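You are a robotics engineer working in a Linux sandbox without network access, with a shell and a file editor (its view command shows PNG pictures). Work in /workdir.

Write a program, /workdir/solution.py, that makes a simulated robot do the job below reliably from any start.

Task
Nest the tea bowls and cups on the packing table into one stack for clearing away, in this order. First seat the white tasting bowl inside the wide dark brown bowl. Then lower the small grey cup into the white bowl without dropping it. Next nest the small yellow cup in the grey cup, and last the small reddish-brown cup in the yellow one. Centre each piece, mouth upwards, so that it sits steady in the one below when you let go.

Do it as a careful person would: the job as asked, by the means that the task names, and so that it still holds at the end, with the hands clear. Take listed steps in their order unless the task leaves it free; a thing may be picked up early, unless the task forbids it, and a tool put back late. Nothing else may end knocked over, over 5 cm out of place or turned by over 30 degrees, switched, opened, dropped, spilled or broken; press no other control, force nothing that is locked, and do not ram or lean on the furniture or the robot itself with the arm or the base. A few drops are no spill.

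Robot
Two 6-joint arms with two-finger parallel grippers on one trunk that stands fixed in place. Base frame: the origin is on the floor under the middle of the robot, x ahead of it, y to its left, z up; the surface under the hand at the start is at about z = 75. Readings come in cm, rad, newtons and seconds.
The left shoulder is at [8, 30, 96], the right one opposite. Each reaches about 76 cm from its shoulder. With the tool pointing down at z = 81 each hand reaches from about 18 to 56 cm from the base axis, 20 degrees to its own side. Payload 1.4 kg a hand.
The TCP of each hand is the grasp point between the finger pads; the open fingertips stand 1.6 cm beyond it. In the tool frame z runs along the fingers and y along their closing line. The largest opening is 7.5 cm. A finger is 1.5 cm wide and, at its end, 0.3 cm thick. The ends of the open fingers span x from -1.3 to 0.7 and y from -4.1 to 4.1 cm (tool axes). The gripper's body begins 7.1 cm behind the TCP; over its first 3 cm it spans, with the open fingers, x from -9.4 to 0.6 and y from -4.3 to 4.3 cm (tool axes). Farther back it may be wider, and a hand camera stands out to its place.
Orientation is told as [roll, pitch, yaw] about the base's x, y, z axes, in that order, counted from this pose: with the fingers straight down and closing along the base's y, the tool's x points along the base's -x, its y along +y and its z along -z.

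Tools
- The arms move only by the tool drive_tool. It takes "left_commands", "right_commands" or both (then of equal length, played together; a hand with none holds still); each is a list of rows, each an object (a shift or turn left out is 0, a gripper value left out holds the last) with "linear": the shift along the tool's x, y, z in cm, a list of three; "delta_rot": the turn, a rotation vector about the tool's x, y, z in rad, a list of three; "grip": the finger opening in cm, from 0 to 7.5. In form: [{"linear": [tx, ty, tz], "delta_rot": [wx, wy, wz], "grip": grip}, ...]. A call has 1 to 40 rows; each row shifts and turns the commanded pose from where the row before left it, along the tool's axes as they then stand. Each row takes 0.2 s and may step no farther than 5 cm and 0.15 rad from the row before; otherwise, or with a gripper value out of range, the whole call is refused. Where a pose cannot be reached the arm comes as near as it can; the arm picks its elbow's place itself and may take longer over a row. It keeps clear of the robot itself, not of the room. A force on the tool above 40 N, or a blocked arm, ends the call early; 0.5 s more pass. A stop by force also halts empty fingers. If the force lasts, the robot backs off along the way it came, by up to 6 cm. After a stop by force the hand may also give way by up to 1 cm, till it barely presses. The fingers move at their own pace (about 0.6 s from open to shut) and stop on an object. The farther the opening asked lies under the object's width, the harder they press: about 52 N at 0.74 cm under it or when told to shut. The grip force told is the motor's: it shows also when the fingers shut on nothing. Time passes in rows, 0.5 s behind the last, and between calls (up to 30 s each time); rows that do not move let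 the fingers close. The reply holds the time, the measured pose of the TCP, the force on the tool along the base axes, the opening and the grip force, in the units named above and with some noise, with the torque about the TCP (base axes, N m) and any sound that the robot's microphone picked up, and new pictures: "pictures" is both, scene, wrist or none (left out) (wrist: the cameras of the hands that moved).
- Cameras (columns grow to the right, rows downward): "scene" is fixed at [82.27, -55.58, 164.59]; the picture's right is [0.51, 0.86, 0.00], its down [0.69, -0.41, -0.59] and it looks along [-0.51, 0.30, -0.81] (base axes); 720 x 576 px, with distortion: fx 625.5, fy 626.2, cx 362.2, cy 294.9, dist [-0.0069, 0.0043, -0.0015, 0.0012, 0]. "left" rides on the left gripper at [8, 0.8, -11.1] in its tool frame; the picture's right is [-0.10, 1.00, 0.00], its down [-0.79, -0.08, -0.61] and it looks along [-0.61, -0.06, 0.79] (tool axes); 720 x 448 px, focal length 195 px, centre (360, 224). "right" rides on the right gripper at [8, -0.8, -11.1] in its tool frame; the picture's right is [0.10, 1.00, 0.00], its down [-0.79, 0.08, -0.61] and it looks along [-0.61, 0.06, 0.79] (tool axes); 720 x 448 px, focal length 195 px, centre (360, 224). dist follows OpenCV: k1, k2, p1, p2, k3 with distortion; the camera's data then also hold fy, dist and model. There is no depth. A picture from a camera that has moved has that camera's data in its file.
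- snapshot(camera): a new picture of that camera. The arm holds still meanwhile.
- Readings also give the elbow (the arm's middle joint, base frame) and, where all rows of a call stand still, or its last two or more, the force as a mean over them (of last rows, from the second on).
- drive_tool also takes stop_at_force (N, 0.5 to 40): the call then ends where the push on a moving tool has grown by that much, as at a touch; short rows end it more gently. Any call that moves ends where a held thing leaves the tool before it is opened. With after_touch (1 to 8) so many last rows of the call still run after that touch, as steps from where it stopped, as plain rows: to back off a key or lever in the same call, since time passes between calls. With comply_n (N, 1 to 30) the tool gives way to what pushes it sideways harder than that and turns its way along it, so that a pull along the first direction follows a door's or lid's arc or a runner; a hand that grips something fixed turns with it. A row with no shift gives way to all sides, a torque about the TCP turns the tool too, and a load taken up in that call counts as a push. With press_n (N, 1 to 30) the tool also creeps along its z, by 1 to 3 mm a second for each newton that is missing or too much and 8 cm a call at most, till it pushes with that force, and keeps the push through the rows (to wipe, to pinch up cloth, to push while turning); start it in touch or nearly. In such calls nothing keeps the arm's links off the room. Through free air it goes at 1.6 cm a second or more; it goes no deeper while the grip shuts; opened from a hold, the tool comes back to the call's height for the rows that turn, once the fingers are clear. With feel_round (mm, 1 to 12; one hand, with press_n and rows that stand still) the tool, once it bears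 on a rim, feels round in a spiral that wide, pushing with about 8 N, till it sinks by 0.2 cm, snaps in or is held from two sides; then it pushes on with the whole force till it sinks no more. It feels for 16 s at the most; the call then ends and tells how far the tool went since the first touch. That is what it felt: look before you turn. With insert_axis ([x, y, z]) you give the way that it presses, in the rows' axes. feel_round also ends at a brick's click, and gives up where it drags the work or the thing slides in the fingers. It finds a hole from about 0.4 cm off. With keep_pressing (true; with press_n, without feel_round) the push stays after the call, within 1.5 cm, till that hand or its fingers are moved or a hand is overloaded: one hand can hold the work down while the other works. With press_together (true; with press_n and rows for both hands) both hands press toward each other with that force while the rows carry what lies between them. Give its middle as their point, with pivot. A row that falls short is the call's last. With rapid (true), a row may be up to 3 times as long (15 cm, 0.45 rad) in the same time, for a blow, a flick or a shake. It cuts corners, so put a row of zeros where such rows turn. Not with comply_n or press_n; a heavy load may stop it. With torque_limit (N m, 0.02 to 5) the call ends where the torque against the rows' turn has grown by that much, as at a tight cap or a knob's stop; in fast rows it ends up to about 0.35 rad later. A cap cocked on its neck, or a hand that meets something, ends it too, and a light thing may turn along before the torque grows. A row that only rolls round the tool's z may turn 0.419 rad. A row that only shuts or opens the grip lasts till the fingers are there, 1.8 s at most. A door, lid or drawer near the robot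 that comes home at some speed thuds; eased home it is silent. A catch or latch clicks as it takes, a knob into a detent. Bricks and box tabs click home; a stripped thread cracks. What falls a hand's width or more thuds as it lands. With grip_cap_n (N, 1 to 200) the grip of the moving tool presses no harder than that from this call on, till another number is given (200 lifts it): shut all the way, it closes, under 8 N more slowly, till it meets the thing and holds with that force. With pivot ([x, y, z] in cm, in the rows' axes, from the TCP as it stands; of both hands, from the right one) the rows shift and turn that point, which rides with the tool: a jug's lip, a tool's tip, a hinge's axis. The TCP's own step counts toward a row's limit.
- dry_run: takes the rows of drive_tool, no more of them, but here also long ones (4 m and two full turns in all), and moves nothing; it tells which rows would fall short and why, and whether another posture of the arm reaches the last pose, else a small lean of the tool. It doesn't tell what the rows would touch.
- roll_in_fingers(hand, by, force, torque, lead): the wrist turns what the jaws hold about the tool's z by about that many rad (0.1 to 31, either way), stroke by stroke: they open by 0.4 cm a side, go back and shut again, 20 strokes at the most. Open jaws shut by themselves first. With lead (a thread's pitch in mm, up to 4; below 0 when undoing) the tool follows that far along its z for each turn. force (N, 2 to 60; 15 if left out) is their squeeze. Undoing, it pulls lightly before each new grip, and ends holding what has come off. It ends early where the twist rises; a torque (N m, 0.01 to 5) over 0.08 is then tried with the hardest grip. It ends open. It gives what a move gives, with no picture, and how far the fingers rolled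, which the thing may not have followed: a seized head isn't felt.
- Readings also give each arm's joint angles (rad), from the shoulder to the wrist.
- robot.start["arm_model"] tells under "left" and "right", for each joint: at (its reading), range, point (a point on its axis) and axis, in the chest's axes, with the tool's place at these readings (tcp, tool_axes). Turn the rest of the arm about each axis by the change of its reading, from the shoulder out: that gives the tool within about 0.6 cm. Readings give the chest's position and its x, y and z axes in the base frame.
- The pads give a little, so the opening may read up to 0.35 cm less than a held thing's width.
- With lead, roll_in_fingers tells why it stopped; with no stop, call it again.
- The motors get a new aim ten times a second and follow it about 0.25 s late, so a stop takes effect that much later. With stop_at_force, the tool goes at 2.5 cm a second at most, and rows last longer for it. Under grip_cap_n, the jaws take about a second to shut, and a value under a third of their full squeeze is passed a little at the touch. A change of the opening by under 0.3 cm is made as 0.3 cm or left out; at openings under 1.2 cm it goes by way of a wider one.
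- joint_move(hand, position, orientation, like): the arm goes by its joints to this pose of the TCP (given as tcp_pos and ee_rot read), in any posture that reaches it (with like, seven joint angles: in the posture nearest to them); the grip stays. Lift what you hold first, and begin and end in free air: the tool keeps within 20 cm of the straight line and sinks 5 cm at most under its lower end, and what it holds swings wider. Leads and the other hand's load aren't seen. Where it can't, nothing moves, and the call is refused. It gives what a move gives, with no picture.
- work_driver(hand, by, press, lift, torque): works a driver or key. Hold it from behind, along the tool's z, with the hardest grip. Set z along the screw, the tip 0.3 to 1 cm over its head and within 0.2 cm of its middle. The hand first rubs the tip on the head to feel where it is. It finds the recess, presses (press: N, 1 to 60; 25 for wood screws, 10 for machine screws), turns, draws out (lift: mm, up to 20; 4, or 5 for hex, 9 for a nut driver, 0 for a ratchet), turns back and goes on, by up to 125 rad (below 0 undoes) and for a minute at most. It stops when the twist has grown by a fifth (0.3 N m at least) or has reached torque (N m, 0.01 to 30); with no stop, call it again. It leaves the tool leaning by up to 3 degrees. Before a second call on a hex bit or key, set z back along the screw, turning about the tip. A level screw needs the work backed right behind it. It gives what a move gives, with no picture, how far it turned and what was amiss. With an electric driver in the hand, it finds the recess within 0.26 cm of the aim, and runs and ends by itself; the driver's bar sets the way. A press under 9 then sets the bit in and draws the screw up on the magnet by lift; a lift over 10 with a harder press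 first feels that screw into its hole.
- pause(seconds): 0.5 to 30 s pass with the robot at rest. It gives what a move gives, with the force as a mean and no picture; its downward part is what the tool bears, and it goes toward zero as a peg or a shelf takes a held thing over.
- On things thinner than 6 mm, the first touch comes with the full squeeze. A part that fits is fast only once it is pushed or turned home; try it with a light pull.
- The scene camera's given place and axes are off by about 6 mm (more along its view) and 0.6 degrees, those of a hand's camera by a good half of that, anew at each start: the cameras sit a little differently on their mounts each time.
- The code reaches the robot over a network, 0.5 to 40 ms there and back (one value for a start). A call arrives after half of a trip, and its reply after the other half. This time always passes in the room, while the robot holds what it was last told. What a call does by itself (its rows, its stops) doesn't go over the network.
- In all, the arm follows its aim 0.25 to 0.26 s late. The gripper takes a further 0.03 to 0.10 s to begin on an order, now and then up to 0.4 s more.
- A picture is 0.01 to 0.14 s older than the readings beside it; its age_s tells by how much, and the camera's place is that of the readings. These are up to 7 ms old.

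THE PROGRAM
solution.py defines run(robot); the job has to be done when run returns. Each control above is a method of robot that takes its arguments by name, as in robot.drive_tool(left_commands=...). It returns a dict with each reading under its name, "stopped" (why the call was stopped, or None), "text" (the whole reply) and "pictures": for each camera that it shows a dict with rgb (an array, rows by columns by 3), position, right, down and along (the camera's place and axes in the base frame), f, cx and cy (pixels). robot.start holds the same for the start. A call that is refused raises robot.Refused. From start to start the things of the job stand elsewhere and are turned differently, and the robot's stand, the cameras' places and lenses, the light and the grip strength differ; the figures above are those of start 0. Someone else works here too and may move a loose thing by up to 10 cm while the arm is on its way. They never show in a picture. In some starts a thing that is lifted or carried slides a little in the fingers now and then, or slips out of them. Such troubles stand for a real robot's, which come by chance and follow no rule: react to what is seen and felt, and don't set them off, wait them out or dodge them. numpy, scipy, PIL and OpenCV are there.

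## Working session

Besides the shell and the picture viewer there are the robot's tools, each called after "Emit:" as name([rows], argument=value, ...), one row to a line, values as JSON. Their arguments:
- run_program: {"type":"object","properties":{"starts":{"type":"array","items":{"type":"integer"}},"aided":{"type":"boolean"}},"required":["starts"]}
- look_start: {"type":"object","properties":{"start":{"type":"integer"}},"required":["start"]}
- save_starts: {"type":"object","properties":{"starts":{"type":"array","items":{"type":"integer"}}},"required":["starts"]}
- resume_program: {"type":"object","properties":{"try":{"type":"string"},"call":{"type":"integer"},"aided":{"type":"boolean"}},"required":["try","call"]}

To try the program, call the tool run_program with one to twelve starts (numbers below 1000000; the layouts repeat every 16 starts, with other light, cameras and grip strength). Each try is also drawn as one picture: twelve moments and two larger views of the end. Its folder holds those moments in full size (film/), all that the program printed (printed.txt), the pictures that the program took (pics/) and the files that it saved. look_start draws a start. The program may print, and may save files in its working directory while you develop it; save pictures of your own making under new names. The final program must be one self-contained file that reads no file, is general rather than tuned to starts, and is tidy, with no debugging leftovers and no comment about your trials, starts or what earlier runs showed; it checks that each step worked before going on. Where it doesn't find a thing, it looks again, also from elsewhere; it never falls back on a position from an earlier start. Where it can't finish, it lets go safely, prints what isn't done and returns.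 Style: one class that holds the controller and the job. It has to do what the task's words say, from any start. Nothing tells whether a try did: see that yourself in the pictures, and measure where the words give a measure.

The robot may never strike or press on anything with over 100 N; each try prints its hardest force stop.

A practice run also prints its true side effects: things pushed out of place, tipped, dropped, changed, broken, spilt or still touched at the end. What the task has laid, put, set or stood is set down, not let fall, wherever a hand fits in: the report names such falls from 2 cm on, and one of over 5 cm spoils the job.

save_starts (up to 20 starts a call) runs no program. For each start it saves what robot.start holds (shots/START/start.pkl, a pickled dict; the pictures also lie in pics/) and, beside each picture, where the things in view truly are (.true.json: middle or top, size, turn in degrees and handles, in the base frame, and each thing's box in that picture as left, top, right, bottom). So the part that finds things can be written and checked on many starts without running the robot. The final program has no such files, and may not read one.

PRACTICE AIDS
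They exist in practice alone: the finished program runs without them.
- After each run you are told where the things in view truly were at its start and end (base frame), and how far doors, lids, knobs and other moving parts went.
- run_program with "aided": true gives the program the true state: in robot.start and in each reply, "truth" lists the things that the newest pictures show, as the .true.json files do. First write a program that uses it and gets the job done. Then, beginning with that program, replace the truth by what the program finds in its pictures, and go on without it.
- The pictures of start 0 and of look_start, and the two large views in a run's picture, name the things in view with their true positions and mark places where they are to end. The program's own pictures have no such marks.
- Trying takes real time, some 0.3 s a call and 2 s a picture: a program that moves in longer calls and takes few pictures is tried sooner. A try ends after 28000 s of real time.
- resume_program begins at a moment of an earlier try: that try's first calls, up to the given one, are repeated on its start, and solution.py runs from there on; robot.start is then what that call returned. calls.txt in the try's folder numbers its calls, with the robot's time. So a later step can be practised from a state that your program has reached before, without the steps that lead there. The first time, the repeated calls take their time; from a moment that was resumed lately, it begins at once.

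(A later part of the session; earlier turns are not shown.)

Emit:
run_program(starts=[970012,980013,990014,999999,853771,864238,875549,886317,897462,918753,929184,941626])

```text
start 970012: the program ran to its end; ended at 212 s after 104 calls; force stops 0; side effects: none; picture: runs/053_start970012/film.png
truly, at the start (base frame, cm): tasting bowl middle [39.2, -13.9, 77.3], turned 95.0 degrees; slop bowl middle [38.6, -42.5, 78.1], turned 159.0 degrees; tea cup middle [58.8, -25.6, 76.7], turned 90.0 degrees; tea cup middle [40.1, -56.4, 76.7], turned -2.0 degrees; tea cup middle [55.9, -48.1, 76.7], turned 68.0 degrees; display turntable plug middle [37.0, 44.0, 85.0], turned 90.0 degrees; display turntable cord middle [40.6, 39.7, 76.6]; turntable plate middle [53.5, 32.0, 79.0], turned to -0.0 degrees (shut 0.0, open 360.0); display turntable middle [54.8, 32.0, 76.7], turned 90.0 degrees; tea jar middle [56.7, -36.3, 78.3], turned 90.0 degrees; teapot lid middle [52.5, -22.0, 81.0], turned 122.0 degrees; tea cloth middle [41.9, 6.3, 75.1], its own corners [[48.0, -5.9, 75.1], [51.4, 15.6, 75.1], [36.4, 18.2, 75.1], [33.0, -3.2, 75.2]], 100% lying open; teapot middle [51.9, -22.7, 77.8], turned 52.0 degrees; rubber stamp middle [42.0, -70.0, 78.9], turned 90.0 degrees; cork stopper middle [64.1, -38.3, 81.6], turned 90.0 degrees; kettle base plug middle [37.0, 66.0, 85.0], turned 90.0 degrees
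truly, at the end (base frame, cm): tasting bowl middle [38.7, -42.4, 77.9], turned 45.0 degrees; slop bowl middle [38.6, -42.5, 78.1], turned 158.0 degrees; tea cup middle [38.8, -42.3, 77.8], turned 61.0 degrees; tea cup middle [38.8, -42.3, 79.8], turned 17.0 degrees; tea cup middle [38.8, -42.4, 81.9], turned 66.0 degrees; display turntable plug middle [37.0, 44.0, 85.0], turned 90.0 degrees; teapot lid middle [52.5, -22.0, 81.0], turned 122.0 degrees; display turntable cord middle [40.6, 39.7, 76.6]; teapot middle [51.9, -22.7, 77.8], turned 51.0 degrees; tea jar middle [56.7, -36.3, 78.3], turned 90.0 degrees; turntable plate middle [53.5, 32.0, 79.0], turned to -0.0 degrees (shut 0.0, open 360.0); display turntable middle [54.8, 32.0, 76.7], turned 90.0 degrees; cork stopper middle [64.1, -38.3, 81.6], turned 90.0 degrees; teapot lid middle [60.2, -16.0, 81.2], turned 162.0 degrees; teapot middle [59.2, -16.0, 77.9], turned 2.0 degrees; tea caddy middle [64.1, -38.3, 78.2], turned 90.0 degrees
truly, parts that move: turntable plate turns from 0 (shut) to 360 (open) degrees: -0 at the start, -0 to -0 on the way, -0 at the end; ink pad lid turns from 0 (shut) to 180 (open) degrees: 180 at the start, 180 to 180 on the way, 180 at the end; dial turns from 0 (shut) to 355 (open) degrees: 0 at the start, 0 to 0 on the way, 0 at the end
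The white bowl is 0.1 cm off centre, -0.1 cm above its seat and tilted by 0 degrees.
The grey cup is 0.2 cm off centre, -0.1 cm above its seat and tilted by 1 degrees.
The yellow cup is 0.0 cm off centre, +0.1 cm above its seat and tilted by 2 degrees.
The reddish-brown cup is 0.1 cm off centre, +0.2 cm above its seat and tilted by 1 degrees.
The stack is complete.

start 980013: the program ran to its end; ended at 210 s after 101 calls; force stops 0; side effects: none; picture: runs/053_start980013/film.png
truly, at the start (base frame, cm): tasting bowl middle [38.9, -9.6, 77.3], turned 80.0 degrees; slop bowl middle [39.1, -36.1, 78.1], turned 159.0 degrees; tea cup middle [58.8, -20.6, 76.7], turned 90.0 degrees; tea cup middle [38.6, -51.4, 76.7], turned 5.0 degrees; tea cup middle [55.9, -44.7, 76.7], turned -158.0 degrees; display turntable plug middle [37.0, 49.0, 85.0], turned 90.0 degrees; display turntable cord middle [40.6, 44.7, 76.6]; turntable plate middle [53.5, 37.0, 79.0], turned to -0.0 degrees (shut 0.0, open 360.0); tea cloth middle [41.9, 11.3, 75.1], its own corners [[48.0, -0.9, 75.1], [51.4, 20.6, 75.1], [36.4, 23.2, 75.1], [33.0, 1.8, 75.2]], 100% lying open; display turntable middle [54.8, 37.0, 76.7], turned 90.0 degrees; rubber stamp middle [42.0, -65.0, 78.9], turned 90.0 degrees; tea jar middle [56.7, -31.3, 78.3], turned 90.0 degrees; teapot lid middle [52.5, -17.0, 81.0], turned 122.0 degrees; teapot middle [51.9, -17.7, 77.8], turned 52.0 degrees; old order slip middle [56.0, -57.5, 75.0], its own corners [[59.6, -64.6, 75.0], [61.4, -51.7, 75.0], [52.4, -50.4, 75.0], [50.6, -63.3, 75.0]], 100% lying open; cork stopper middle [64.1, -33.3, 81.6], turned 90.0 degrees
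truly, at the end (base frame, cm): tasting bowl middle [39.1, -36.1, 77.9], turned 34.0 degrees; slop bowl middle [39.1, -36.1, 78.1], turned 159.0 degrees; tea cup middle [39.1, -35.9, 77.8], turned 69.0 degrees; tea cup middle [39.1, -35.9, 79.8], turned 29.0 degrees; tea cup middle [39.1, -35.8, 81.8], turned -152.0 degrees; display turntable plug middle [37.0, 49.0, 85.0], turned 90.0 degrees; teapot lid middle [52.5, -17.0, 81.0], turned 122.0 degrees; display turntable cord middle [40.6, 44.7, 76.6]; tea jar middle [56.7, -31.3, 78.3], turned 90.0 degrees; teapot middle [51.9, -17.7, 77.8], turned 51.0 degrees; turntable plate middle [53.5, 37.0, 79.0], turned to -0.0 degrees (shut 0.0, open 360.0); tea cloth middle [41.9, 11.3, 75.1], its own corners [[48.0, -0.9, 75.1], [51.4, 20.6, 75.1], [36.4, 23.2, 75.1], [33.0, 1.8, 75.2]], 100% lying open; cork stopper middle [64.1, -33.3, 81.6], turned 90.0 degrees; display turntable middle [54.8, 37.0, 76.7], turned 90.0 degrees; tea caddy middle [64.1, -33.3, 78.2], turned 90.0 degrees; clay teapot lid middle [66.9, -26.3, 80.7], turned 90.0 degrees
truly, parts that move: turntable plate turns from 0 (shut) to 360 (open) degrees: -0 at the start, -0 to -0 on the way, -0 at the end; ink pad lid turns from 0 (shut) to 180 (open) degrees: 180 at the start, 180 to 180 on the way, 180 at the end; dial turns from 0 (shut) to 355 (open) degrees: 0 at the start, 0 to 0 on the way, 0 at the end
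The white bowl is 0.0 cm off centre, -0.1 cm above its seat and tilted by 1 degrees.
The grey cup is 0.2 cm off centre, -0.1 cm above its seat and tilted by 2 degrees.
The yellow cup is 0.1 cm off centre, +0.1 cm above its seat and tilted by 1 degrees.
The reddish-brown cup is 0.2 cm off centre, +0.0 cm above its seat and tilted by 1 degrees.
The stack is complete.

start 990014: the program ran to its end; ended at 201 s after 97 calls; force stops 0; side effects: none; picture: runs/053_start990014/film.png
truly, at the start (base frame, cm): tasting bowl middle [38.6, -24.3, 77.3], turned -96.0 degrees; slop bowl middle [44.2, -41.3, 78.1], turned -3.0 degrees; tea cup middle [58.8, -20.6, 76.7], turned 90.0 degrees; tea cup middle [38.3, -54.3, 76.7], turned -82.0 degrees; tea cup middle [56.6, -43.7, 76.7], turned 12.0 degrees; display turntable plug middle [37.0, 49.0, 85.0], turned 90.0 degrees; display turntable cord middle [40.6, 44.8, 76.6]; turntable plate middle [53.5, 37.0, 79.0], turned to -0.0 degrees (shut 0.0, open 360.0); tea cloth middle [41.9, 11.4, 75.1], its own corners [[48.0, -0.8, 75.1], [51.4, 20.6, 75.1], [36.4, 23.2, 75.1], [33.0, 1.8, 75.2]], 100% lying open; display turntable middle [54.8, 37.0, 76.7], turned 90.0 degrees; teapot lid middle [52.5, -17.0, 81.0], turned 122.0 degrees; tea jar middle [56.7, -31.3, 78.3], turned 90.0 degrees; teapot middle [51.9, -17.7, 77.8], turned 52.0 degrees; rubber stamp middle [42.0, -65.0, 78.9], turned 90.0 degrees; worn gift box lid middle [60.7, 5.3, 82.0], turned 92.0 degrees; kettle base plug middle [37.0, 71.0, 85.0], turned 90.0 degrees
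truly, at the end (base frame, cm): tasting bowl middle [44.2, -41.3, 77.9], turned -123.0 degrees; slop bowl middle [44.2, -41.3, 78.1], turned -3.0 degrees; tea cup middle [44.1, -41.2, 77.8], turned 63.0 degrees; tea cup middle [44.1, -41.2, 79.8], turned -61.0 degrees; tea cup middle [44.1, -41.2, 81.8], turned 11.0 degrees; display turntable plug middle [37.0, 49.0, 85.0], turned 90.0 degrees; teapot lid middle [52.5, -17.0, 81.0], turned 122.0 degrees; display turntable cord middle [40.6, 44.8, 76.6]; tea jar middle [56.7, -31.3, 78.3], turned 90.0 degrees; teapot middle [51.9, -17.7, 77.8], turned 51.0 degrees; turntable plate middle [53.5, 37.0, 79.0], turned to -0.0 degrees (shut 0.0, open 360.0); tea cloth middle [41.9, 11.4, 75.1], its own corners [[48.0, -0.8, 75.1], [51.4, 20.6, 75.1], [36.4, 23.2, 75.1], [33.0, 1.8, 75.2]], 100% lying open; display turntable middle [54.8, 37.0, 76.7], turned 90.0 degrees; cork stopper middle [64.1, -33.3, 81.6], turned 90.0 degrees; tea caddy middle [64.1, -33.3, 78.2], turned 90.0 degrees; clay teapot lid middle [66.9, -26.2, 80.7], turned 90.0 degrees
truly, parts that move: turntable plate turns from 0 (shut) to 360 (open) degrees: -0 at the start, -0 to -0 on the way, -0 at the end; ink pad lid turns from 0 (shut) to 180 (open) degrees: 180 at the start, 180 to 180 on the way, 180 at the end; dial turns from 0 (shut) to 355 (open) degrees: 0 at the start, 0 to 0 on the way, 0 at the end
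The white bowl is 0.0 cm off centre, -0.2 cm above its seat and tilted by 0 degrees.
The grey cup is 0.1 cm off centre, -0.1 cm above its seat and tilted by 2 degrees.
The yellow cup is 0.0 cm off centre, -0.0 cm above its seat and tilted by 2 degrees.
The reddish-brown cup is 0.1 cm off centre, +0.2 cm above its seat and tilted by 1 degrees.
The stack is complete.

start 999999: the program ran to its end; ended at 210 s after 101 calls; force stops 0; side effects: none; picture: runs/053_start999999/film.png
truly, at the start (base frame, cm): tasting bowl middle [39.0, -15.0, 77.3], turned 90.0 degrees; slop bowl middle [41.9, -34.7, 78.1], turned 92.0 degrees; tea cup middle [58.8, -20.6, 76.7], turned 90.0 degrees; tea cup middle [42.1, -50.3, 76.7], turned 109.0 degrees; tea cup middle [56.9, -42.9, 76.7], turned 125.0 degrees; display turntable plug middle [37.0, 49.0, 85.0], turned 90.0 degrees; display turntable cord middle [40.6, 44.7, 76.6]; turntable plate middle [53.5, 37.0, 79.0], turned to -0.0 degrees (shut 0.0, open 360.0); tea cloth middle [41.9, 11.3, 75.1], its own corners [[48.0, -0.9, 75.1], [51.4, 20.6, 75.1], [36.4, 23.2, 75.1], [33.0, 1.8, 75.2]], 100% lying open; display turntable middle [54.8, 37.0, 76.7], turned 90.0 degrees; rubber stamp middle [42.0, -65.0, 78.9], turned 90.0 degrees; tea jar middle [56.7, -31.3, 78.3], turned 90.0 degrees; teapot lid middle [52.5, -17.0, 81.0], turned 122.0 degrees; teapot middle [51.9, -17.7, 77.8], turned 52.0 degrees; cork stopper middle [64.1, -33.3, 81.6], turned 90.0 degrees; worn gift box lid middle [60.7, 5.2, 82.0], turned 92.0 degrees
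truly, at the end (base frame, cm): tasting bowl middle [41.8, -34.6, 77.9], turned 56.0 degrees; slop bowl middle [41.9, -34.7, 78.1], turned 92.0 degrees; tea cup middle [41.8, -34.4, 77.8], turned 72.0 degrees; tea cup middle [41.8, -34.4, 79.7], turned 132.0 degrees; tea cup middle [41.8, -34.4, 81.6], turned 133.0 degrees; display turntable plug middle [37.0, 49.0, 85.0], turned 90.0 degrees; teapot lid middle [52.5, -17.0, 81.0], turned 122.0 degrees; display turntable cord middle [40.6, 44.7, 76.6]; tea jar middle [56.7, -31.3, 78.3], turned 90.0 degrees; teapot middle [51.9, -17.7, 77.8], turned 52.0 degrees; turntable plate middle [53.5, 37.0, 79.0], turned to -0.0 degrees (shut 0.0, open 360.0); tea cloth middle [41.9, 11.3, 75.1], its own corners [[48.0, -0.9, 75.1], [51.4, 20.6, 75.1], [36.4, 23.2, 75.1], [33.0, 1.8, 75.2]], 100% lying open; cork stopper middle [64.1, -33.3, 81.6], turned 90.0 degrees; display turntable middle [54.8, 37.0, 76.7], turned 90.0 degrees; tea caddy middle [64.1, -33.3, 78.2], turned 90.0 degrees; clay teapot lid middle [66.9, -26.3, 80.7], turned 90.0 degrees
truly, parts that move: turntable plate turns from 0 (shut) to 360 (open) degrees: -0 at the start, -0 to -0 on the way, -0 at the end; ink pad lid turns from 0 (shut) to 180 (open) degrees: 180 at the start, 180 to 180 on the way, 180 at the end; dial turns from 0 (shut) to 355 (open) degrees: 0 at the start, 0 to 0 on the way, 0 at the end
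The white bowl is 0.0 cm off centre, -0.1 cm above its seat and tilted by 1 degrees.
The grey cup is 0.2 cm off centre, -0.1 cm above its seat and tilted by 2 degrees.
The yellow cup is 0.1 cm off centre, -0.1 cm above its seat and tilted by 2 degrees.
The reddish-brown cup is 0.1 cm off centre, +0.1 cm above its seat and tilted by 2 degrees.
The stack is complete.

start 853771: the program ran to its end; ended at 262 s after 123 calls; force stops 0; side effects: none; picture: runs/053_start853771/film.png
truly, at the start (base frame, cm): tasting bowl middle [38.0, -7.1, 77.3], turned 113.0 degrees; slop bowl middle [40.1, -38.3, 78.1], turned 75.0 degrees; tea cup middle [58.8, -20.6, 76.7], turned 90.0 degrees; tea cup middle [46.4, -55.3, 76.7], turned -58.0 degrees; tea cup middle [55.2, -40.8, 76.7], turned -157.0 degrees; display turntable plug middle [37.0, 49.0, 85.0], turned 90.0 degrees; display turntable cord middle [40.6, 44.8, 76.6]; turntable plate middle [53.5, 37.0, 79.0], turned to -0.0 degrees (shut 0.0, open 360.0); tea cloth middle [41.9, 11.4, 75.1], its own corners [[48.0, -0.8, 75.1], [51.4, 20.6, 75.1], [36.4, 23.2, 75.1], [33.0, 1.8, 75.2]], 100% lying open; display turntable middle [54.8, 37.0, 76.7], turned 90.0 degrees; teapot lid middle [52.5, -17.0, 81.0], turned 122.0 degrees; teapot middle [51.9, -17.7, 77.8], turned 52.0 degrees; tea jar middle [56.7, -31.3, 78.3], turned 90.0 degrees; turntable key middle [63.0, 37.0, 77.5], slid to -0.0 (shut 0.0, open 0.2); worn gift box lid middle [60.7, 5.3, 82.0], turned 92.0 degrees; cork stopper middle [64.1, -33.3, 81.6], turned 90.0 degrees
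truly, at the end (base frame, cm): tasting bowl middle [39.9, -38.2, 77.9], turned 63.0 degrees; slop bowl middle [40.1, -38.3, 78.1], turned 75.0 degrees; tea cup middle [40.0, -38.3, 77.8], turned 64.0 degrees; tea cup middle [40.0, -38.3, 79.8], turned -38.0 degrees; tea cup middle [40.1, -38.4, 81.7], turned -158.0 degrees; display turntable plug middle [37.0, 49.0, 85.0], turned 90.0 degrees; teapot lid middle [52.5, -17.0, 81.0], turned 122.0 degrees; display turntable cord middle [40.6, 44.8, 76.6]; tea jar middle [56.7, -31.3, 78.3], turned 90.0 degrees; teapot middle [51.9, -17.7, 77.8], turned 52.0 degrees; turntable plate middle [53.5, 37.0, 79.0], turned to -0.0 degrees (shut 0.0, open 360.0); tea cloth middle [41.9, 11.4, 75.1], its own corners [[48.0, -0.8, 75.1], [51.4, 20.6, 75.1], [36.4, 23.2, 75.1], [33.0, 1.8, 75.2]], 100% lying open; cork stopper middle [64.1, -33.3, 81.6], turned 90.0 degrees; display turntable middle [54.8, 37.0, 76.7], turned 90.0 degrees; tea caddy middle [64.1, -33.3, 78.2], turned 90.0 degrees; clay teapot lid middle [66.9, -26.2, 80.7], turned 90.0 degrees
truly, parts that move: turntable plate turns from 0 (shut) to 360 (open) degrees: -0 at the start, -0 to -0 on the way, -0 at the end; turntable key slides from 0 (shut) to 2 (open) mm: -0 at the start, -0 to -0 on the way, -0 at the end; ink pad lid turns from 0 (shut) to 180 (open) degrees: 180 at the start, 180 to 180 on the way, 180 at the end; dial turns from 0 (shut) to 355 (open) degrees: 0 at the start, 0 to 0 on the way, 0 at the end
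The white bowl is 0.1 cm off centre, +0.0 cm above its seat and tilted by 0 degrees.
The grey cup is 0.2 cm off centre, -0.1 cm above its seat and tilted by 1 degrees.
The yellow cup is 0.0 cm off centre, +0.2 cm above its seat and tilted by 3 degrees.
The reddish-brown cup is 0.2 cm off centre, +0.1 cm above its seat and tilted by 2 degrees.
The stack is complete.

start 864238: the program ran to its end; ended at 195 s after 93 calls; force stops 0; side effects: none; picture: runs/053_start864238/film.png
truly, at the start (base frame, cm): tasting bowl middle [38.6, -24.3, 77.3], turned -96.0 degrees; slop bowl middle [44.2, -41.3, 78.1], turned -3.0 degrees; tea cup middle [58.8, -20.6, 76.7], turned 90.0 degrees; tea cup middle [38.3, -54.3, 76.7], turned -82.0 degrees; tea cup middle [56.6, -43.7, 76.7], turned 12.0 degrees; display turntable plug middle [37.0, 49.0, 85.0], turned 90.0 degrees; display turntable cord middle [40.6, 44.8, 76.6]; turntable plate middle [53.5, 37.0, 79.0], turned to -0.0 degrees (shut 0.0, open 360.0); tea cloth middle [41.9, 11.4, 75.1], its own corners [[48.0, -0.8, 75.1], [51.4, 20.6, 75.1], [36.4, 23.2, 75.1], [33.0, 1.8, 75.2]], 100% lying open; display turntable middle [54.8, 37.0, 76.7], turned 90.0 degrees; teapot lid middle [52.5, -17.0, 81.0], turned 122.0 degrees; teapot middle [51.9, -17.7, 77.8], turned 52.0 degrees; tea jar middle [56.7, -31.3, 78.3], turned 90.0 degrees; turntable key middle [63.0, 37.0, 77.5], slid to -0.0 (shut 0.0, open 0.2); cork stopper middle [64.1, -33.3, 81.6], turned 90.0 degrees; teapot lid middle [60.2, -10.9, 81.2], turned 162.0 degrees
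truly, at the end (base frame, cm): tasting bowl middle [44.4, -41.2, 77.9], turned -123.0 degrees; slop bowl middle [44.2, -41.3, 78.1], turned -3.0 degrees; tea cup middle [44.2, -41.2, 77.8], turned 63.0 degrees; tea cup middle [44.2, -41.2, 79.8], turned -61.0 degrees; tea cup middle [44.3, -41.1, 81.8], turned 11.0 degrees; display turntable plug middle [37.0, 49.0, 85.0], turned 90.0 degrees; teapot lid middle [52.4, -17.0, 81.0], turned 121.0 degrees; display turntable cord middle [40.6, 44.8, 76.6]; tea jar middle [56.7, -31.3, 78.3], turned 90.0 degrees; teapot middle [51.8, -17.7, 77.8], turned 51.0 degrees; turntable plate middle [53.5, 37.0, 79.0], turned to -0.0 degrees (shut 0.0, open 360.0); tea cloth middle [41.9, 11.4, 75.1], its own corners [[48.0, -0.8, 75.1], [51.4, 20.6, 75.1], [36.4, 23.2, 75.1], [33.0, 1.8, 75.2]], 100% lying open; cork stopper middle [64.1, -33.3, 81.6], turned 90.0 degrees; display turntable middle [54.8, 37.0, 76.7], turned 90.0 degrees; tea caddy middle [64.1, -33.3, 78.2], turned 90.0 degrees; clay teapot lid middle [66.9, -26.2, 80.7], turned 90.0 degrees
truly, parts that move: turntable plate turns from 0 (shut) to 360 (open) degrees: -0 at the start, -0 to -0 on the way, -0 at the end; turntable key slides from 0 (shut) to 2 (open) mm: -0 at the start, -0 to -0 on the way, -0 at the end; ink pad lid turns from 0 (shut) to 180 (open) degrees: 180 at the start, 180 to 180 on the way, 180 at the end; dial turns from 0 (shut) to 355 (open) degrees: 0 at the start, 0 to 0 on the way, 0 at the end
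The white bowl is 0.2 cm off centre, -0.1 cm above its seat and tilted by 0 degrees.
The grey cup is 0.1 cm off centre, -0.1 cm above its seat and tilted by 1 degrees.
The yellow cup is 0.0 cm off centre, -0.1 cm above its seat and tilted by 2 degrees.
The reddish-brown cup is 0.2 cm off centre, +0.2 cm above its seat and tilted by 2 degrees.
The stack is complete.

start 875549: the program ran to its end; ended at 219 s after 102 calls; force stops 0; side effects: none; picture: runs/053_start875549/film.png
truly, at the start (base frame, cm): tasting bowl middle [38.9, -9.6, 77.3], turned 80.0 degrees; slop bowl middle [39.1, -36.1, 78.1], turned 159.0 degrees; tea cup middle [58.8, -20.6, 76.7], turned 90.0 degrees; tea cup middle [38.6, -51.4, 76.7], turned 5.0 degrees; tea cup middle [55.9, -44.7, 76.7], turned -158.0 degrees; display turntable plug middle [37.0, 49.0, 85.0], turned 90.0 degrees; display turntable cord middle [40.6, 44.7, 76.6]; turntable plate middle [53.5, 37.0, 79.0], turned to -0.0 degrees (shut 0.0, open 360.0); tea cloth middle [41.9, 11.3, 75.1], its own corners [[48.0, -0.9, 75.1], [51.4, 20.6, 75.1], [36.4, 23.2, 75.1], [33.0, 1.8, 75.2]], 100% lying open; display turntable middle [54.8, 37.0, 76.7], turned 90.0 degrees; tea jar middle [56.7, -31.3, 78.3], turned 90.0 degrees; teapot lid middle [52.5, -17.0, 81.0], turned 122.0 degrees; teapot middle [51.9, -17.7, 77.8], turned 52.0 degrees; cork stopper middle [64.1, -33.3, 81.6], turned 90.0 degrees; rubber stamp middle [42.0, -65.0, 78.9], turned 90.0 degrees; tea caddy middle [64.1, -33.3, 78.2], turned 90.0 degrees
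truly, at the end (base frame, cm): tasting bowl middle [39.1, -36.0, 77.9], turned 35.0 degrees; slop bowl middle [39.1, -36.1, 78.1], turned 159.0 degrees; tea cup middle [38.9, -35.8, 77.8], turned 69.0 degrees; tea cup middle [39.0, -35.8, 79.8], turned 30.0 degrees; tea cup middle [38.9, -35.7, 81.7], turned -149.0 degrees; display turntable plug middle [37.0, 49.0, 85.0], turned 90.0 degrees; teapot lid middle [52.5, -17.0, 81.0], turned 122.0 degrees; display turntable cord middle [40.6, 44.7, 76.6]; tea jar middle [56.7, -31.3, 78.3], turned 90.0 degrees; teapot middle [51.9, -17.7, 77.8], turned 52.0 degrees; turntable plate middle [53.5, 37.0, 79.0], turned to -0.0 degrees (shut 0.0, open 360.0); tea cloth middle [41.9, 11.3, 75.1], its own corners [[48.0, -0.9, 75.1], [51.4, 20.6, 75.1], [36.4, 23.2, 75.1], [33.0, 1.8, 75.2]], 100% lying open; cork stopper middle [64.1, -33.3, 81.6], turned 90.0 degrees; display turntable middle [54.8, 37.0, 76.7], turned 90.0 degrees; tea caddy middle [64.1, -33.3, 78.2], turned 90.0 degrees; clay teapot lid middle [66.9, -26.3, 80.7], turned 90.0 degrees
truly, parts that move: turntable plate turns from 0 (shut) to 360 (open) degrees: -0 at the start, -0 to -0 on the way, -0 at the end; ink pad lid turns from 0 (shut) to 180 (open) degrees: 180 at the start, 180 to 180 on the way, 180 at the end; dial turns from 0 (shut) to 355 (open) degrees: 0 at the start, 0 to 0 on the way, 0 at the end
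The white bowl is 0.2 cm off centre, +0.1 cm above its seat and tilted by 1 degrees.
The grey cup is 0.2 cm off centre, -0.2 cm above its seat and tilted by 2 degrees.
The yellow cup is 0.0 cm off centre, +0.1 cm above its seat and tilted by 2 degrees.
The reddish-brown cup is 0.3 cm off centre, +0.1 cm above its seat and tilted by 1 degrees.
The stack is complete.

start 886317: the program ran to its end; ended at 213 s after 101 calls; force stops 0; side effects: none; picture: runs/053_start886317/film.png
truly, at the start (base frame, cm): tasting bowl middle [38.9, -9.6, 77.3], turned 80.0 degrees; slop bowl middle [39.1, -36.1, 78.1], turned 159.0 degrees; tea cup middle [58.8, -20.6, 76.7], turned 90.0 degrees; tea cup middle [38.6, -51.4, 76.7], turned 5.0 degrees; tea cup middle [55.9, -44.7, 76.7], turned -158.0 degrees; display turntable plug middle [37.0, 49.0, 85.0], turned 90.0 degrees; display turntable cord middle [40.6, 44.7, 76.6]; turntable plate middle [53.5, 37.0, 79.0], turned to -0.0 degrees (shut 0.0, open 360.0); tea cloth middle [41.9, 11.3, 75.1], its own corners [[48.0, -0.9, 75.1], [51.4, 20.6, 75.1], [36.4, 23.2, 75.1], [33.0, 1.8, 75.2]], 100% lying open; display turntable middle [54.8, 37.0, 76.7], turned 90.0 degrees; tea jar middle [56.7, -31.3, 78.3], turned 90.0 degrees; rubber stamp middle [42.0, -65.0, 78.9], turned 90.0 degrees; teapot lid middle [52.5, -17.0, 81.0], turned 122.0 degrees; teapot middle [51.9, -17.7, 77.8], turned 52.0 degrees; cork stopper middle [64.1, -33.3, 81.6], turned 90.0 degrees; turntable key middle [63.0, 37.0, 77.5], slid to -0.0 (shut 0.0, open 0.2)
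truly, at the end (base frame, cm): tasting bowl middle [45.3, -30.3, 77.9], turned 45.0 degrees; slop bowl middle [45.4, -30.3, 78.1], turned 156.0 degrees; tea cup middle [45.4, -30.2, 77.8], turned 78.0 degrees; tea cup middle [45.4, -30.2, 79.8], turned 39.0 degrees; tea cup middle [45.4, -30.2, 81.7], turned -142.0 degrees; display turntable plug middle [37.0, 49.0, 85.0], turned 90.0 degrees; teapot lid middle [52.5, -17.0, 81.0], turned 122.0 degrees; display turntable cord middle [40.6, 44.7, 76.6]; tea jar middle [56.7, -31.3, 78.3], turned 90.0 degrees; teapot middle [51.9, -17.7, 77.8], turned 51.0 degrees; turntable plate middle [53.5, 37.0, 79.0], turned to -0.0 degrees (shut 0.0, open 360.0); tea cloth middle [41.9, 11.3, 75.1], its own corners [[48.0, -0.9, 75.1], [51.4, 20.6, 75.1], [36.4, 23.2, 75.1], [33.0, 1.8, 75.2]], 100% lying open; cork stopper middle [64.1, -33.3, 81.6], turned 90.0 degrees; display turntable middle [54.8, 37.0, 76.7], turned 90.0 degrees; tea caddy middle [64.1, -33.3, 78.2], turned 90.0 degrees; clay teapot lid middle [66.9, -26.3, 80.7], turned 90.0 degrees
truly, parts that move: turntable plate turns from 0 (shut) to 360 (open) degrees: -0 at the start, -0 to -0 on the way, -0 at the end; turntable key slides from 0 (shut) to 2 (open) mm: -0 at the start, -0 to -0 on the way, -0 at the end; ink pad lid turns from 0 (shut) to 180 (open) degrees: 180 at the start, 180 to 180 on the way, 180 at the end; dial turns from 0 (shut) to 355 (open) degrees: 0 at the start, 0 to 0 on the way, 0 at the end
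The white bowl is 0.1 cm off centre, -0.2 cm above its seat and tilted by 0 degrees.
The grey cup is 0.1 cm off centre, -0.2 cm above its seat and tilted by 1 degrees.
The yellow cup is 0.2 cm off centre, +0.0 cm above its seat and tilted by 1 degrees.
The reddish-brown cup is 0.1 cm off centre, +0.1 cm above its seat and tilted by 1 degrees.
The stack is complete.

start 897462: the program ran to its end; ended at 221 s after 102 calls; force stops 0; side effects: none; picture: runs/053_start897462/film.png
truly, at the start (base frame, cm): tasting bowl middle [38.0, -14.4, 77.3], turned 76.0 degrees; slop bowl middle [38.9, -40.9, 78.1], turned 85.0 degrees; tea cup middle [58.8, -20.6, 76.7], turned 90.0 degrees; tea cup middle [44.3, -54.7, 76.7], turned 107.0 degrees; tea cup middle [56.4, -43.7, 76.7], turned -139.0 degrees; display turntable plug middle [37.0, 49.0, 85.0], turned 90.0 degrees; display turntable cord middle [40.6, 44.7, 76.6]; turntable plate middle [53.5, 37.0, 79.0], turned to -0.0 degrees (shut 0.0, open 360.0); rubber stamp middle [42.0, -65.0, 78.9], turned 90.0 degrees; tea cloth middle [41.9, 11.3, 75.1], its own corners [[48.0, -0.9, 75.1], [51.4, 20.6, 75.1], [36.4, 23.2, 75.1], [33.0, 1.8, 75.2]], 100% lying open; display turntable middle [54.8, 37.0, 76.7], turned 90.0 degrees; tea jar middle [56.7, -31.3, 78.3], turned 90.0 degrees; old order slip middle [56.0, -57.5, 75.0], its own corners [[59.6, -64.6, 75.0], [61.4, -51.7, 75.0], [52.4, -50.4, 75.0], [50.6, -63.3, 75.0]], 100% lying open; cork stopper middle [64.1, -33.3, 81.6], turned 90.0 degrees; ink pad lid middle [40.1, -77.0, 75.3], turned to 180.0 degrees (shut 0.0, open 180.0); teapot lid middle [52.5, -17.0, 81.0], turned 122.0 degrees
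truly, at the end (base frame, cm): tasting bowl middle [38.8, -40.8, 77.9], turned 43.0 degrees; slop bowl middle [38.9, -40.9, 78.1], turned 84.0 degrees; tea cup middle [38.7, -40.6, 77.8], turned 63.0 degrees; tea cup middle [38.7, -40.7, 79.7], turned 123.0 degrees; tea cup middle [38.7, -40.6, 81.7], turned -142.0 degrees; display turntable plug middle [37.0, 49.0, 85.0], turned 90.0 degrees; teapot lid middle [52.5, -17.0, 81.0], turned 122.0 degrees; display turntable cord middle [40.6, 44.7, 76.6]; tea jar middle [56.7, -31.3, 78.3], turned 90.0 degrees; teapot middle [51.9, -17.7, 77.8], turned 51.0 degrees; turntable plate middle [53.5, 37.0, 79.0], turned to -0.0 degrees (shut 0.0, open 360.0); tea cloth middle [41.9, 11.3, 75.1], its own corners [[48.0, -0.9, 75.1], [51.4, 20.6, 75.1], [36.4, 23.2, 75.1], [33.0, 1.8, 75.2]], 100% lying open; cork stopper middle [64.1, -33.3, 81.6], turned 90.0 degrees; display turntable middle [54.8, 37.0, 76.7], turned 90.0 degrees; tea caddy middle [64.1, -33.3, 78.2], turned 90.0 degrees; teapot lid middle [60.2, -11.0, 81.2], turned 162.0 degrees
truly, parts that move: turntable plate turns from 0 (shut) to 360 (open) degrees: -0 at the start, -0 to -0 on the way, -0 at the end; ink pad lid turns from 0 (shut) to 180 (open) degrees: 180 at the start, 180 to 180 on the way, 180 at the end; dial turns from 0 (shut) to 355 (open) degrees: 0 at the start, 0 to 0 on the way, 0 at the end
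The white bowl is 0.2 cm off centre, -0.1 cm above its seat and tilted by 0 degrees.
The grey cup is 0.2 cm off centre, -0.0 cm above its seat and tilted by 1 degrees.
The yellow cup is 0.1 cm off centre, -0.1 cm above its seat and tilted by 2 degrees.
The reddish-brown cup is 0.2 cm off centre, +0.2 cm above its seat and tilted by 1 degrees.
The stack is complete.

start 918753: the program ran to its end; ended at 216 s after 107 calls; force stops 0; side effects: none; picture: runs/053_start918753/film.png
truly, at the start (base frame, cm): tasting bowl middle [38.4, -18.1, 77.3], turned -172.0 degrees; slop bowl middle [41.3, -37.4, 78.1], turned -178.0 degrees; tea cup middle [58.8, -20.6, 76.7], turned 90.0 degrees; tea cup middle [42.6, -50.4, 76.7], turned -175.0 degrees; tea cup middle [55.8, -46.8, 76.7], turned -178.0 degrees; display turntable plug middle [37.0, 49.0, 85.0], turned 90.0 degrees; display turntable cord middle [40.6, 44.7, 76.6]; turntable plate middle [53.5, 37.0, 79.0], turned to -0.0 degrees (shut 0.0, open 360.0); tea cloth middle [41.9, 11.3, 75.1], its own corners [[48.0, -0.9, 75.1], [51.4, 20.6, 75.1], [36.4, 23.2, 75.1], [33.0, 1.8, 75.2]], 100% lying open; display turntable middle [54.8, 37.0, 76.7], turned 90.0 degrees; teapot lid middle [52.5, -17.0, 81.0], turned 122.0 degrees; tea jar middle [56.7, -31.3, 78.3], turned 90.0 degrees; teapot middle [51.9, -17.7, 77.8], turned 52.0 degrees; cork stopper middle [64.1, -33.3, 81.6], turned 90.0 degrees; rubber stamp middle [42.0, -65.0, 78.9], turned 90.0 degrees; turntable key middle [63.0, 37.0, 77.5], slid to -0.0 (shut 0.0, open 0.2)
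truly, at the end (base frame, cm): tasting bowl middle [41.2, -37.3, 77.9], turned 155.0 degrees; slop bowl middle [41.3, -37.4, 78.1], turned -178.0 degrees; tea cup middle [41.1, -37.3, 77.8], turned 67.0 degrees; tea cup middle [41.1, -37.2, 79.8], turned -156.0 degrees; tea cup middle [41.0, -37.3, 81.9], turned -171.0 degrees; display turntable plug middle [37.0, 49.0, 85.0], turned 90.0 degrees; teapot lid middle [52.5, -17.0, 81.0], turned 122.0 degrees; display turntable cord middle [40.6, 44.7, 76.6]; tea jar middle [56.7, -31.3, 78.3], turned 90.0 degrees; teapot middle [51.9, -17.7, 77.8], turned 51.0 degrees; turntable plate middle [53.5, 37.0, 79.0], turned to -0.0 degrees (shut 0.0, open 360.0); tea cloth middle [41.9, 11.3, 75.1], its own corners [[48.0, -0.9, 75.1], [51.4, 20.6, 75.1], [36.4, 23.2, 75.1], [33.0, 1.8, 75.2]], 100% lying open; cork stopper middle [64.1, -33.3, 81.6], turned 90.0 degrees; display turntable middle [54.8, 37.0, 76.7], turned 90.0 degrees; tea caddy middle [64.1, -33.3, 78.2], turned 90.0 degrees; clay teapot lid middle [66.9, -26.3, 80.7], turned 90.0 degrees
truly, parts that move: turntable plate turns from 0 (shut) to 360 (open) degrees: -0 at the start, -0 to -0 on the way, -0 at the end; turntable key slides from 0 (shut) to 2 (open) mm: -0 at the start, -0 to -0 on the way, -0 at the end; ink pad lid turns from 0 (shut) to 180 (open) degrees: 180 at the start, 180 to 180 on the way, 180 at the end; dial turns from 0 (shut) to 355 (open) degrees: 0 at the start, 0 to 0 on the way, 0 at the end
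The white bowl is 0.2 cm off centre, -0.1 cm above its seat and tilted by 0 degrees.
The grey cup is 0.2 cm off centre, -0.1 cm above its seat and tilted by 1 degrees.
The yellow cup is 0.0 cm off centre, +0.0 cm above its seat and tilted by 3 degrees.
The reddish-brown cup is 0.2 cm off centre, +0.2 cm above its seat and tilted by 1 degrees.
The stack is complete.

start 929184: the program ran to its end; ended at 216 s after 107 calls; force stops 0; side effects: none; picture: runs/053_start929184/film.png
truly, at the start (base frame, cm): tasting bowl middle [38.2, -11.9, 77.3], turned 15.0 degrees; slop bowl middle [42.4, -41.3, 78.1], turned -4.0 degrees; tea cup middle [58.8, -20.6, 76.7], turned 90.0 degrees; tea cup middle [45.8, -53.9, 76.7], turned -80.0 degrees; tea cup middle [55.1, -41.9, 76.7], turned -103.0 degrees; display turntable plug middle [37.0, 49.0, 85.0], turned 90.0 degrees; display turntable cord middle [40.6, 44.7, 76.6]; turntable plate middle [53.5, 37.0, 79.0], turned to -0.0 degrees (shut 0.0, open 360.0); tea cloth middle [41.9, 11.3, 75.1], its own corners [[48.0, -0.9, 75.1], [51.4, 20.6, 75.1], [36.4, 23.2, 75.1], [33.0, 1.8, 75.2]], 100% lying open; display turntable middle [54.8, 37.0, 76.7], turned 90.0 degrees; tea jar middle [56.7, -31.3, 78.3], turned 90.0 degrees; teapot lid middle [52.5, -17.0, 81.0], turned 122.0 degrees; rubber stamp middle [42.0, -65.0, 78.9], turned 90.0 degrees; teapot middle [51.9, -17.7, 77.8], turned 52.0 degrees; turntable key middle [63.0, 37.0, 77.5], slid to -0.0 (shut 0.0, open 0.2); cork stopper middle [64.1, -33.3, 81.6], turned 90.0 degrees
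truly, at the end (base frame, cm): tasting bowl middle [42.4, -41.2, 77.9], turned -35.0 degrees; slop bowl middle [42.4, -41.3, 78.1], turned -4.0 degrees; tea cup middle [42.2, -41.2, 77.8], turned 63.0 degrees; tea cup middle [42.3, -41.2, 79.8], turned -67.0 degrees; tea cup middle [42.2, -41.1, 81.8], turned -106.0 degrees; display turntable plug middle [37.0, 49.0, 85.0], turned 90.0 degrees; teapot lid middle [52.5, -17.0, 81.0], turned 122.0 degrees; display turntable cord middle [40.6, 44.7, 76.6]; tea jar middle [56.7, -31.3, 78.3], turned 90.0 degrees; teapot middle [51.9, -17.7, 77.8], turned 51.0 degrees; turntable plate middle [53.5, 37.0, 79.0], turned to -0.0 degrees (shut 0.0, open 360.0); tea cloth middle [41.9, 11.3, 75.1], its own corners [[48.0, -0.9, 75.1], [51.4, 20.6, 75.1], [36.4, 23.2, 75.1], [33.0, 1.8, 75.2]], 100% lying open; display turntable middle [54.8, 37.0, 76.7], turned 90.0 degrees; cork stopper middle [64.1, -33.3, 81.6], turned 90.0 degrees; tea caddy middle [64.1, -33.3, 78.2], turned 90.0 degrees; teapot lid middle [60.2, -11.0, 81.2], turned 162.0 degrees
truly, parts that move: turntable plate turns from 0 (shut) to 360 (open) degrees: -0 at the start, -0 to -0 on the way, -0 at the end; turntable key slides from 0 (shut) to 2 (open) mm: -0 at the start, -0 to -0 on the way, -0 at the end; ink pad lid turns from 0 (shut) to 180 (open) degrees: 180 at the start, 180 to 180 on the way, 180 at the end; dial turns from 0 (shut) to 355 (open) degrees: 0 at the start, 0 to 0 on the way, 0 at the end
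The white bowl is 0.1 cm off centre, +0.0 cm above its seat and tilted by 0 degrees.
The grey cup is 0.1 cm off centre, -0.1 cm above its seat and tilted by 1 degrees.
The yellow cup is 0.1 cm off centre, -0.0 cm above its seat and tilted by 3 degrees.
The reddish-brown cup is 0.2 cm off centre, +0.2 cm above its seat and tilted by 2 degrees.
The stack is complete.

start 941626: the program ran to its end; ended at 209 s after 100 calls; force stops 0; side effects: none; picture: runs/053_start941626/film.png
truly, at the start (base frame, cm): tasting bowl middle [39.0, -15.0, 77.3], turned 90.0 degrees; slop bowl middle [40.7, -36.3, 78.1], turned 83.0 degrees; tea cup middle [58.8, -20.6, 76.7], turned 90.0 degrees; tea cup middle [43.8, -52.3, 76.7], turned -25.0 degrees; tea cup middle [56.9, -42.4, 76.7], turned -27.0 degrees; display turntable plug middle [37.0, 49.0, 85.0], turned 90.0 degrees; display turntable cord middle [40.6, 44.7, 76.6]; turntable plate middle [53.5, 37.0, 79.0], turned to -0.0 degrees (shut 0.0, open 360.0); tea cloth middle [41.9, 11.3, 75.1], its own corners [[48.0, -0.9, 75.1], [51.4, 20.6, 75.1], [36.4, 23.2, 75.1], [33.0, 1.8, 75.2]], 100% lying open; display turntable middle [54.8, 37.0, 76.7], turned 90.0 degrees; rubber stamp middle [42.0, -65.0, 78.9], turned 90.0 degrees; tea jar middle [56.7, -31.3, 78.3], turned 90.0 degrees; old order slip middle [56.0, -57.5, 75.0], its own corners [[59.6, -64.6, 75.0], [61.4, -51.7, 75.0], [52.4, -50.4, 75.0], [50.6, -63.3, 75.0]], 100% lying open; teapot lid middle [52.5, -17.0, 81.0], turned 122.0 degrees; cork stopper middle [64.1, -33.3, 81.6], turned 90.0 degrees; teapot middle [51.9, -17.7, 77.8], turned 52.0 degrees
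truly, at the end (base frame, cm): tasting bowl middle [40.6, -36.4, 77.9], turned 56.0 degrees; slop bowl middle [40.7, -36.3, 78.1], turned 83.0 degrees; tea cup middle [40.5, -36.5, 77.8], turned 70.0 degrees; tea cup middle [40.5, -36.5, 79.8], turned -3.0 degrees; tea cup middle [40.6, -36.6, 81.9], turned -23.0 degrees; display turntable plug middle [37.0, 49.0, 85.0], turned 90.0 degrees; teapot lid middle [52.5, -17.0, 81.0], turned 122.0 degrees; tea jar middle [56.7, -31.3, 78.3], turned 90.0 degrees; teapot middle [51.9, -17.7, 77.8], turned 52.0 degrees; turntable plate middle [53.5, 37.0, 79.0], turned to -0.0 degrees (shut 0.0, open 360.0); tea cloth middle [41.9, 11.3, 75.1], its own corners [[48.0, -0.9, 75.1], [51.4, 20.6, 75.1], [36.4, 23.2, 75.1], [33.0, 1.8, 75.2]], 100% lying open; cork stopper middle [64.1, -33.3, 81.6], turned 90.0 degrees; display turntable middle [54.8, 37.0, 76.7], turned 90.0 degrees; tea caddy middle [64.1, -33.3, 78.2], turned 90.0 degrees; clay teapot lid middle [66.9, -26.3, 80.7], turned 90.0 degrees; teapot lid middle [60.2, -11.0, 81.2], turned 162.0 degrees
truly, parts that move: turntable plate turns from 0 (shut) to 360 (open) degrees: -0 at the start, -0 to -0 on the way, -0 at the end; ink pad lid turns from 0 (shut) to 180 (open) degrees: 180 at the start, 180 to 180 on the way, 180 at the end; dial turns from 0 (shut) to 355 (open) degrees: 0 at the start, 0 to 0 on the way, 0 at the end
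The white bowl is 0.1 cm off centre, -0.1 cm above its seat and tilted by 0 degrees.
The grey cup is 0.2 cm off centre, -0.1 cm above its seat and tilted by 2 degrees.
The yellow cup is 0.0 cm off centre, +0.1 cm above its seat and tilted by 2 degrees.
The reddish-brown cup is 0.1 cm off centre, +0.1 cm above its seat and tilted by 2 degrees.
The stack is complete.
```

```bash
cd /workdir; cat dev/main.py dev/trace.py > solution.py; awk '{printf "%s:%s:%s ", $1,$2,substr($4,1,1)} END {print ""}' runs/053_start853771/calls.txt
```

```text
1:8.8:d 2:8.8:s 3:11.9:d 4:11.9:s 5:13.7:d 6:13.7:s 7:16.5:d 8:16.5:s 9:19.9:d 10:19.9:s 11:22.7:d 12:28.2:d 13:31.5:d 14:36.6:d 15:36.7:s 16:40.0:d 17:40.0:s 18:44.1:d 19:44.1:s 20:47.8:d 21:47.8:s 22:51.9:d 23:53.0:d 24:53.9:d 25:54.8:d 26:55.7:d 27:56.8:d 28:58.0:d 29:60.9:d 30:62.4:d 31:62.4:s 32:71.2:d 33:71.2:s 34:74.1:d 35:74.1:s 36:77.7:d 37:77.7:s 38:80.8:d 39:82.3:d 40:82.3:s 41:87.4:d 42:87.4:s 43:91.3:d 44:91.3:s 45:94.3:d 46:96.2:d 47:98.3:d 48:100.5:d 49:104.2:d 50:106.4:d 51:106.4:s 52:110.4:d 53:110.4:s 54:113.3:d 55:118.8:d 56:122.3:d 57:130.8:d 58:136.3:d 59:136.3:s 60:140.8:d 61:140.8:s 62:144.5:d 63:144.5:s 64:147.9:d 65:149.0:d 66:149.9:d 67:150.8:d 68:151.8:d 69:152.7:d 70:153.8:d 71:155.3:d 72:160.8:d 73:162.6:d 74:162.6:s 75:167.9:d 76:167.9:s 77:170.8:d 78:170.8:s 79:174.5:d 80:174.5:s 81:177.0:d 82:178.7:d 83:184.2:d 84:187.5:d 85:192.3:d 86:192.3:s 87:196.8:d 88:196.8:s 89:200.0:d 90:201.1:d 91:202.1:d 92:203.0:d 93:204.1:d 94:205.2:d 95:207.9:d 96:209.4:d 97:209.4:s 98:215.2:d 99:215.2:s 100:218.2:d 101:218.3:s 102:221.8:d 103:221.8:s 104:224.4:d 105:225.9:d 106:231.4:d 107:234.8:d 108:240.3:d 109:240.3:s 110:244.2:d 111:244.2:s 112:247.2:d 113:248.2:d 114:249.1:d 115:250.0:d 116:250.9:d 117:251.8:d 118:252.9:d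 119:254.1:d 120:256.6:d 121:258.1:d 122:258.1:s 123:261.7:d 
```

Emit:
run_program(starts=[853771])

```text
start 853771: the program ran to its end; ended at 216 s after 105 calls; force stops 0; side effects: none; picture: runs/054_start853771/film.png
truly, at the start (base frame, cm): tasting bowl middle [38.0, -7.1, 77.3], turned 113.0 degrees; slop bowl middle [40.1, -38.3, 78.1], turned 75.0 degrees; tea cup middle [58.8, -20.6, 76.7], turned 90.0 degrees; tea cup middle [46.4, -55.3, 76.7], turned -58.0 degrees; tea cup middle [55.2, -40.8, 76.7], turned -157.0 degrees; display turntable plug middle [37.0, 49.0, 85.0], turned 90.0 degrees; display turntable cord middle [40.6, 44.8, 76.6]; turntable plate middle [53.5, 37.0, 79.0], turned to -0.0 degrees (shut 0.0, open 360.0); tea cloth middle [41.9, 11.4, 75.1], its own corners [[48.0, -0.8, 75.1], [51.4, 20.6, 75.1], [36.4, 23.2, 75.1], [33.0, 1.8, 75.2]], 100% lying open; display turntable middle [54.8, 37.0, 76.7], turned 90.0 degrees; teapot lid middle [52.5, -17.0, 81.0], turned 122.0 degrees; teapot middle [51.9, -17.7, 77.8], turned 52.0 degrees; tea jar middle [56.7, -31.3, 78.3], turned 90.0 degrees; turntable key middle [63.0, 37.0, 77.5], slid to -0.0 (shut 0.0, open 0.2); worn gift box lid middle [60.7, 5.3, 82.0], turned 92.0 degrees; cork stopper middle [64.1, -33.3, 81.6], turned 90.0 degrees
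truly, at the end (base frame, cm): tasting bowl middle [39.9, -38.1, 77.9], turned 63.0 degrees; slop bowl middle [40.1, -38.3, 78.1], turned 75.0 degrees; tea cup middle [39.7, -38.0, 77.8], turned 68.0 degrees; tea cup middle [39.8, -38.0, 79.9], turned -38.0 degrees; tea cup middle [39.6, -38.0, 81.8], turned -156.0 degrees; display turntable plug middle [37.0, 49.0, 85.0], turned 90.0 degrees; teapot lid middle [52.5, -17.0, 81.0], turned 122.0 degrees; display turntable cord middle [40.6, 44.8, 76.6]; tea jar middle [56.7, -31.3, 78.3], turned 90.0 degrees; teapot middle [51.9, -17.7, 77.8], turned 51.0 degrees; turntable plate middle [53.5, 37.0, 79.0], turned to -0.0 degrees (shut 0.0, open 360.0); tea cloth middle [41.9, 11.4, 75.1], its own corners [[48.0, -0.8, 75.1], [51.4, 20.6, 75.1], [36.4, 23.2, 75.1], [33.0, 1.8, 75.2]], 100% lying open; cork stopper middle [64.1, -33.3, 81.6], turned 90.0 degrees; display turntable middle [54.8, 37.0, 76.7], turned 90.0 degrees; tea caddy middle [64.1, -33.3, 78.2], turned 90.0 degrees; clay teapot lid middle [66.9, -26.2, 80.7], turned 90.0 degrees
truly, parts that move: turntable plate turns from 0 (shut) to 360 (open) degrees: -0 at the start, -0 to -0 on the way, -0 at the end; turntable key slides from 0 (shut) to 2 (open) mm: -0 at the start, -0 to -0 on the way, -0 at the end; ink pad lid turns from 0 (shut) to 180 (open) degrees: 180 at the start, 180 to 180 on the way, 180 at the end; dial turns from 0 (shut) to 355 (open) degrees: 0 at the start, 0 to 0 on the way, 0 at the end
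The white bowl is 0.3 cm off centre, +0.0 cm above its seat and tilted by 0 degrees.
The grey cup is 0.3 cm off centre, -0.1 cm above its seat and tilted by 1 degrees.
The yellow cup is 0.0 cm off centre, +0.0 cm above its seat and tilted by 2 degrees.
The reddish-brown cup is 0.2 cm off centre, +0.1 cm above its seat and tilted by 2 degrees.
The stack is complete.
```

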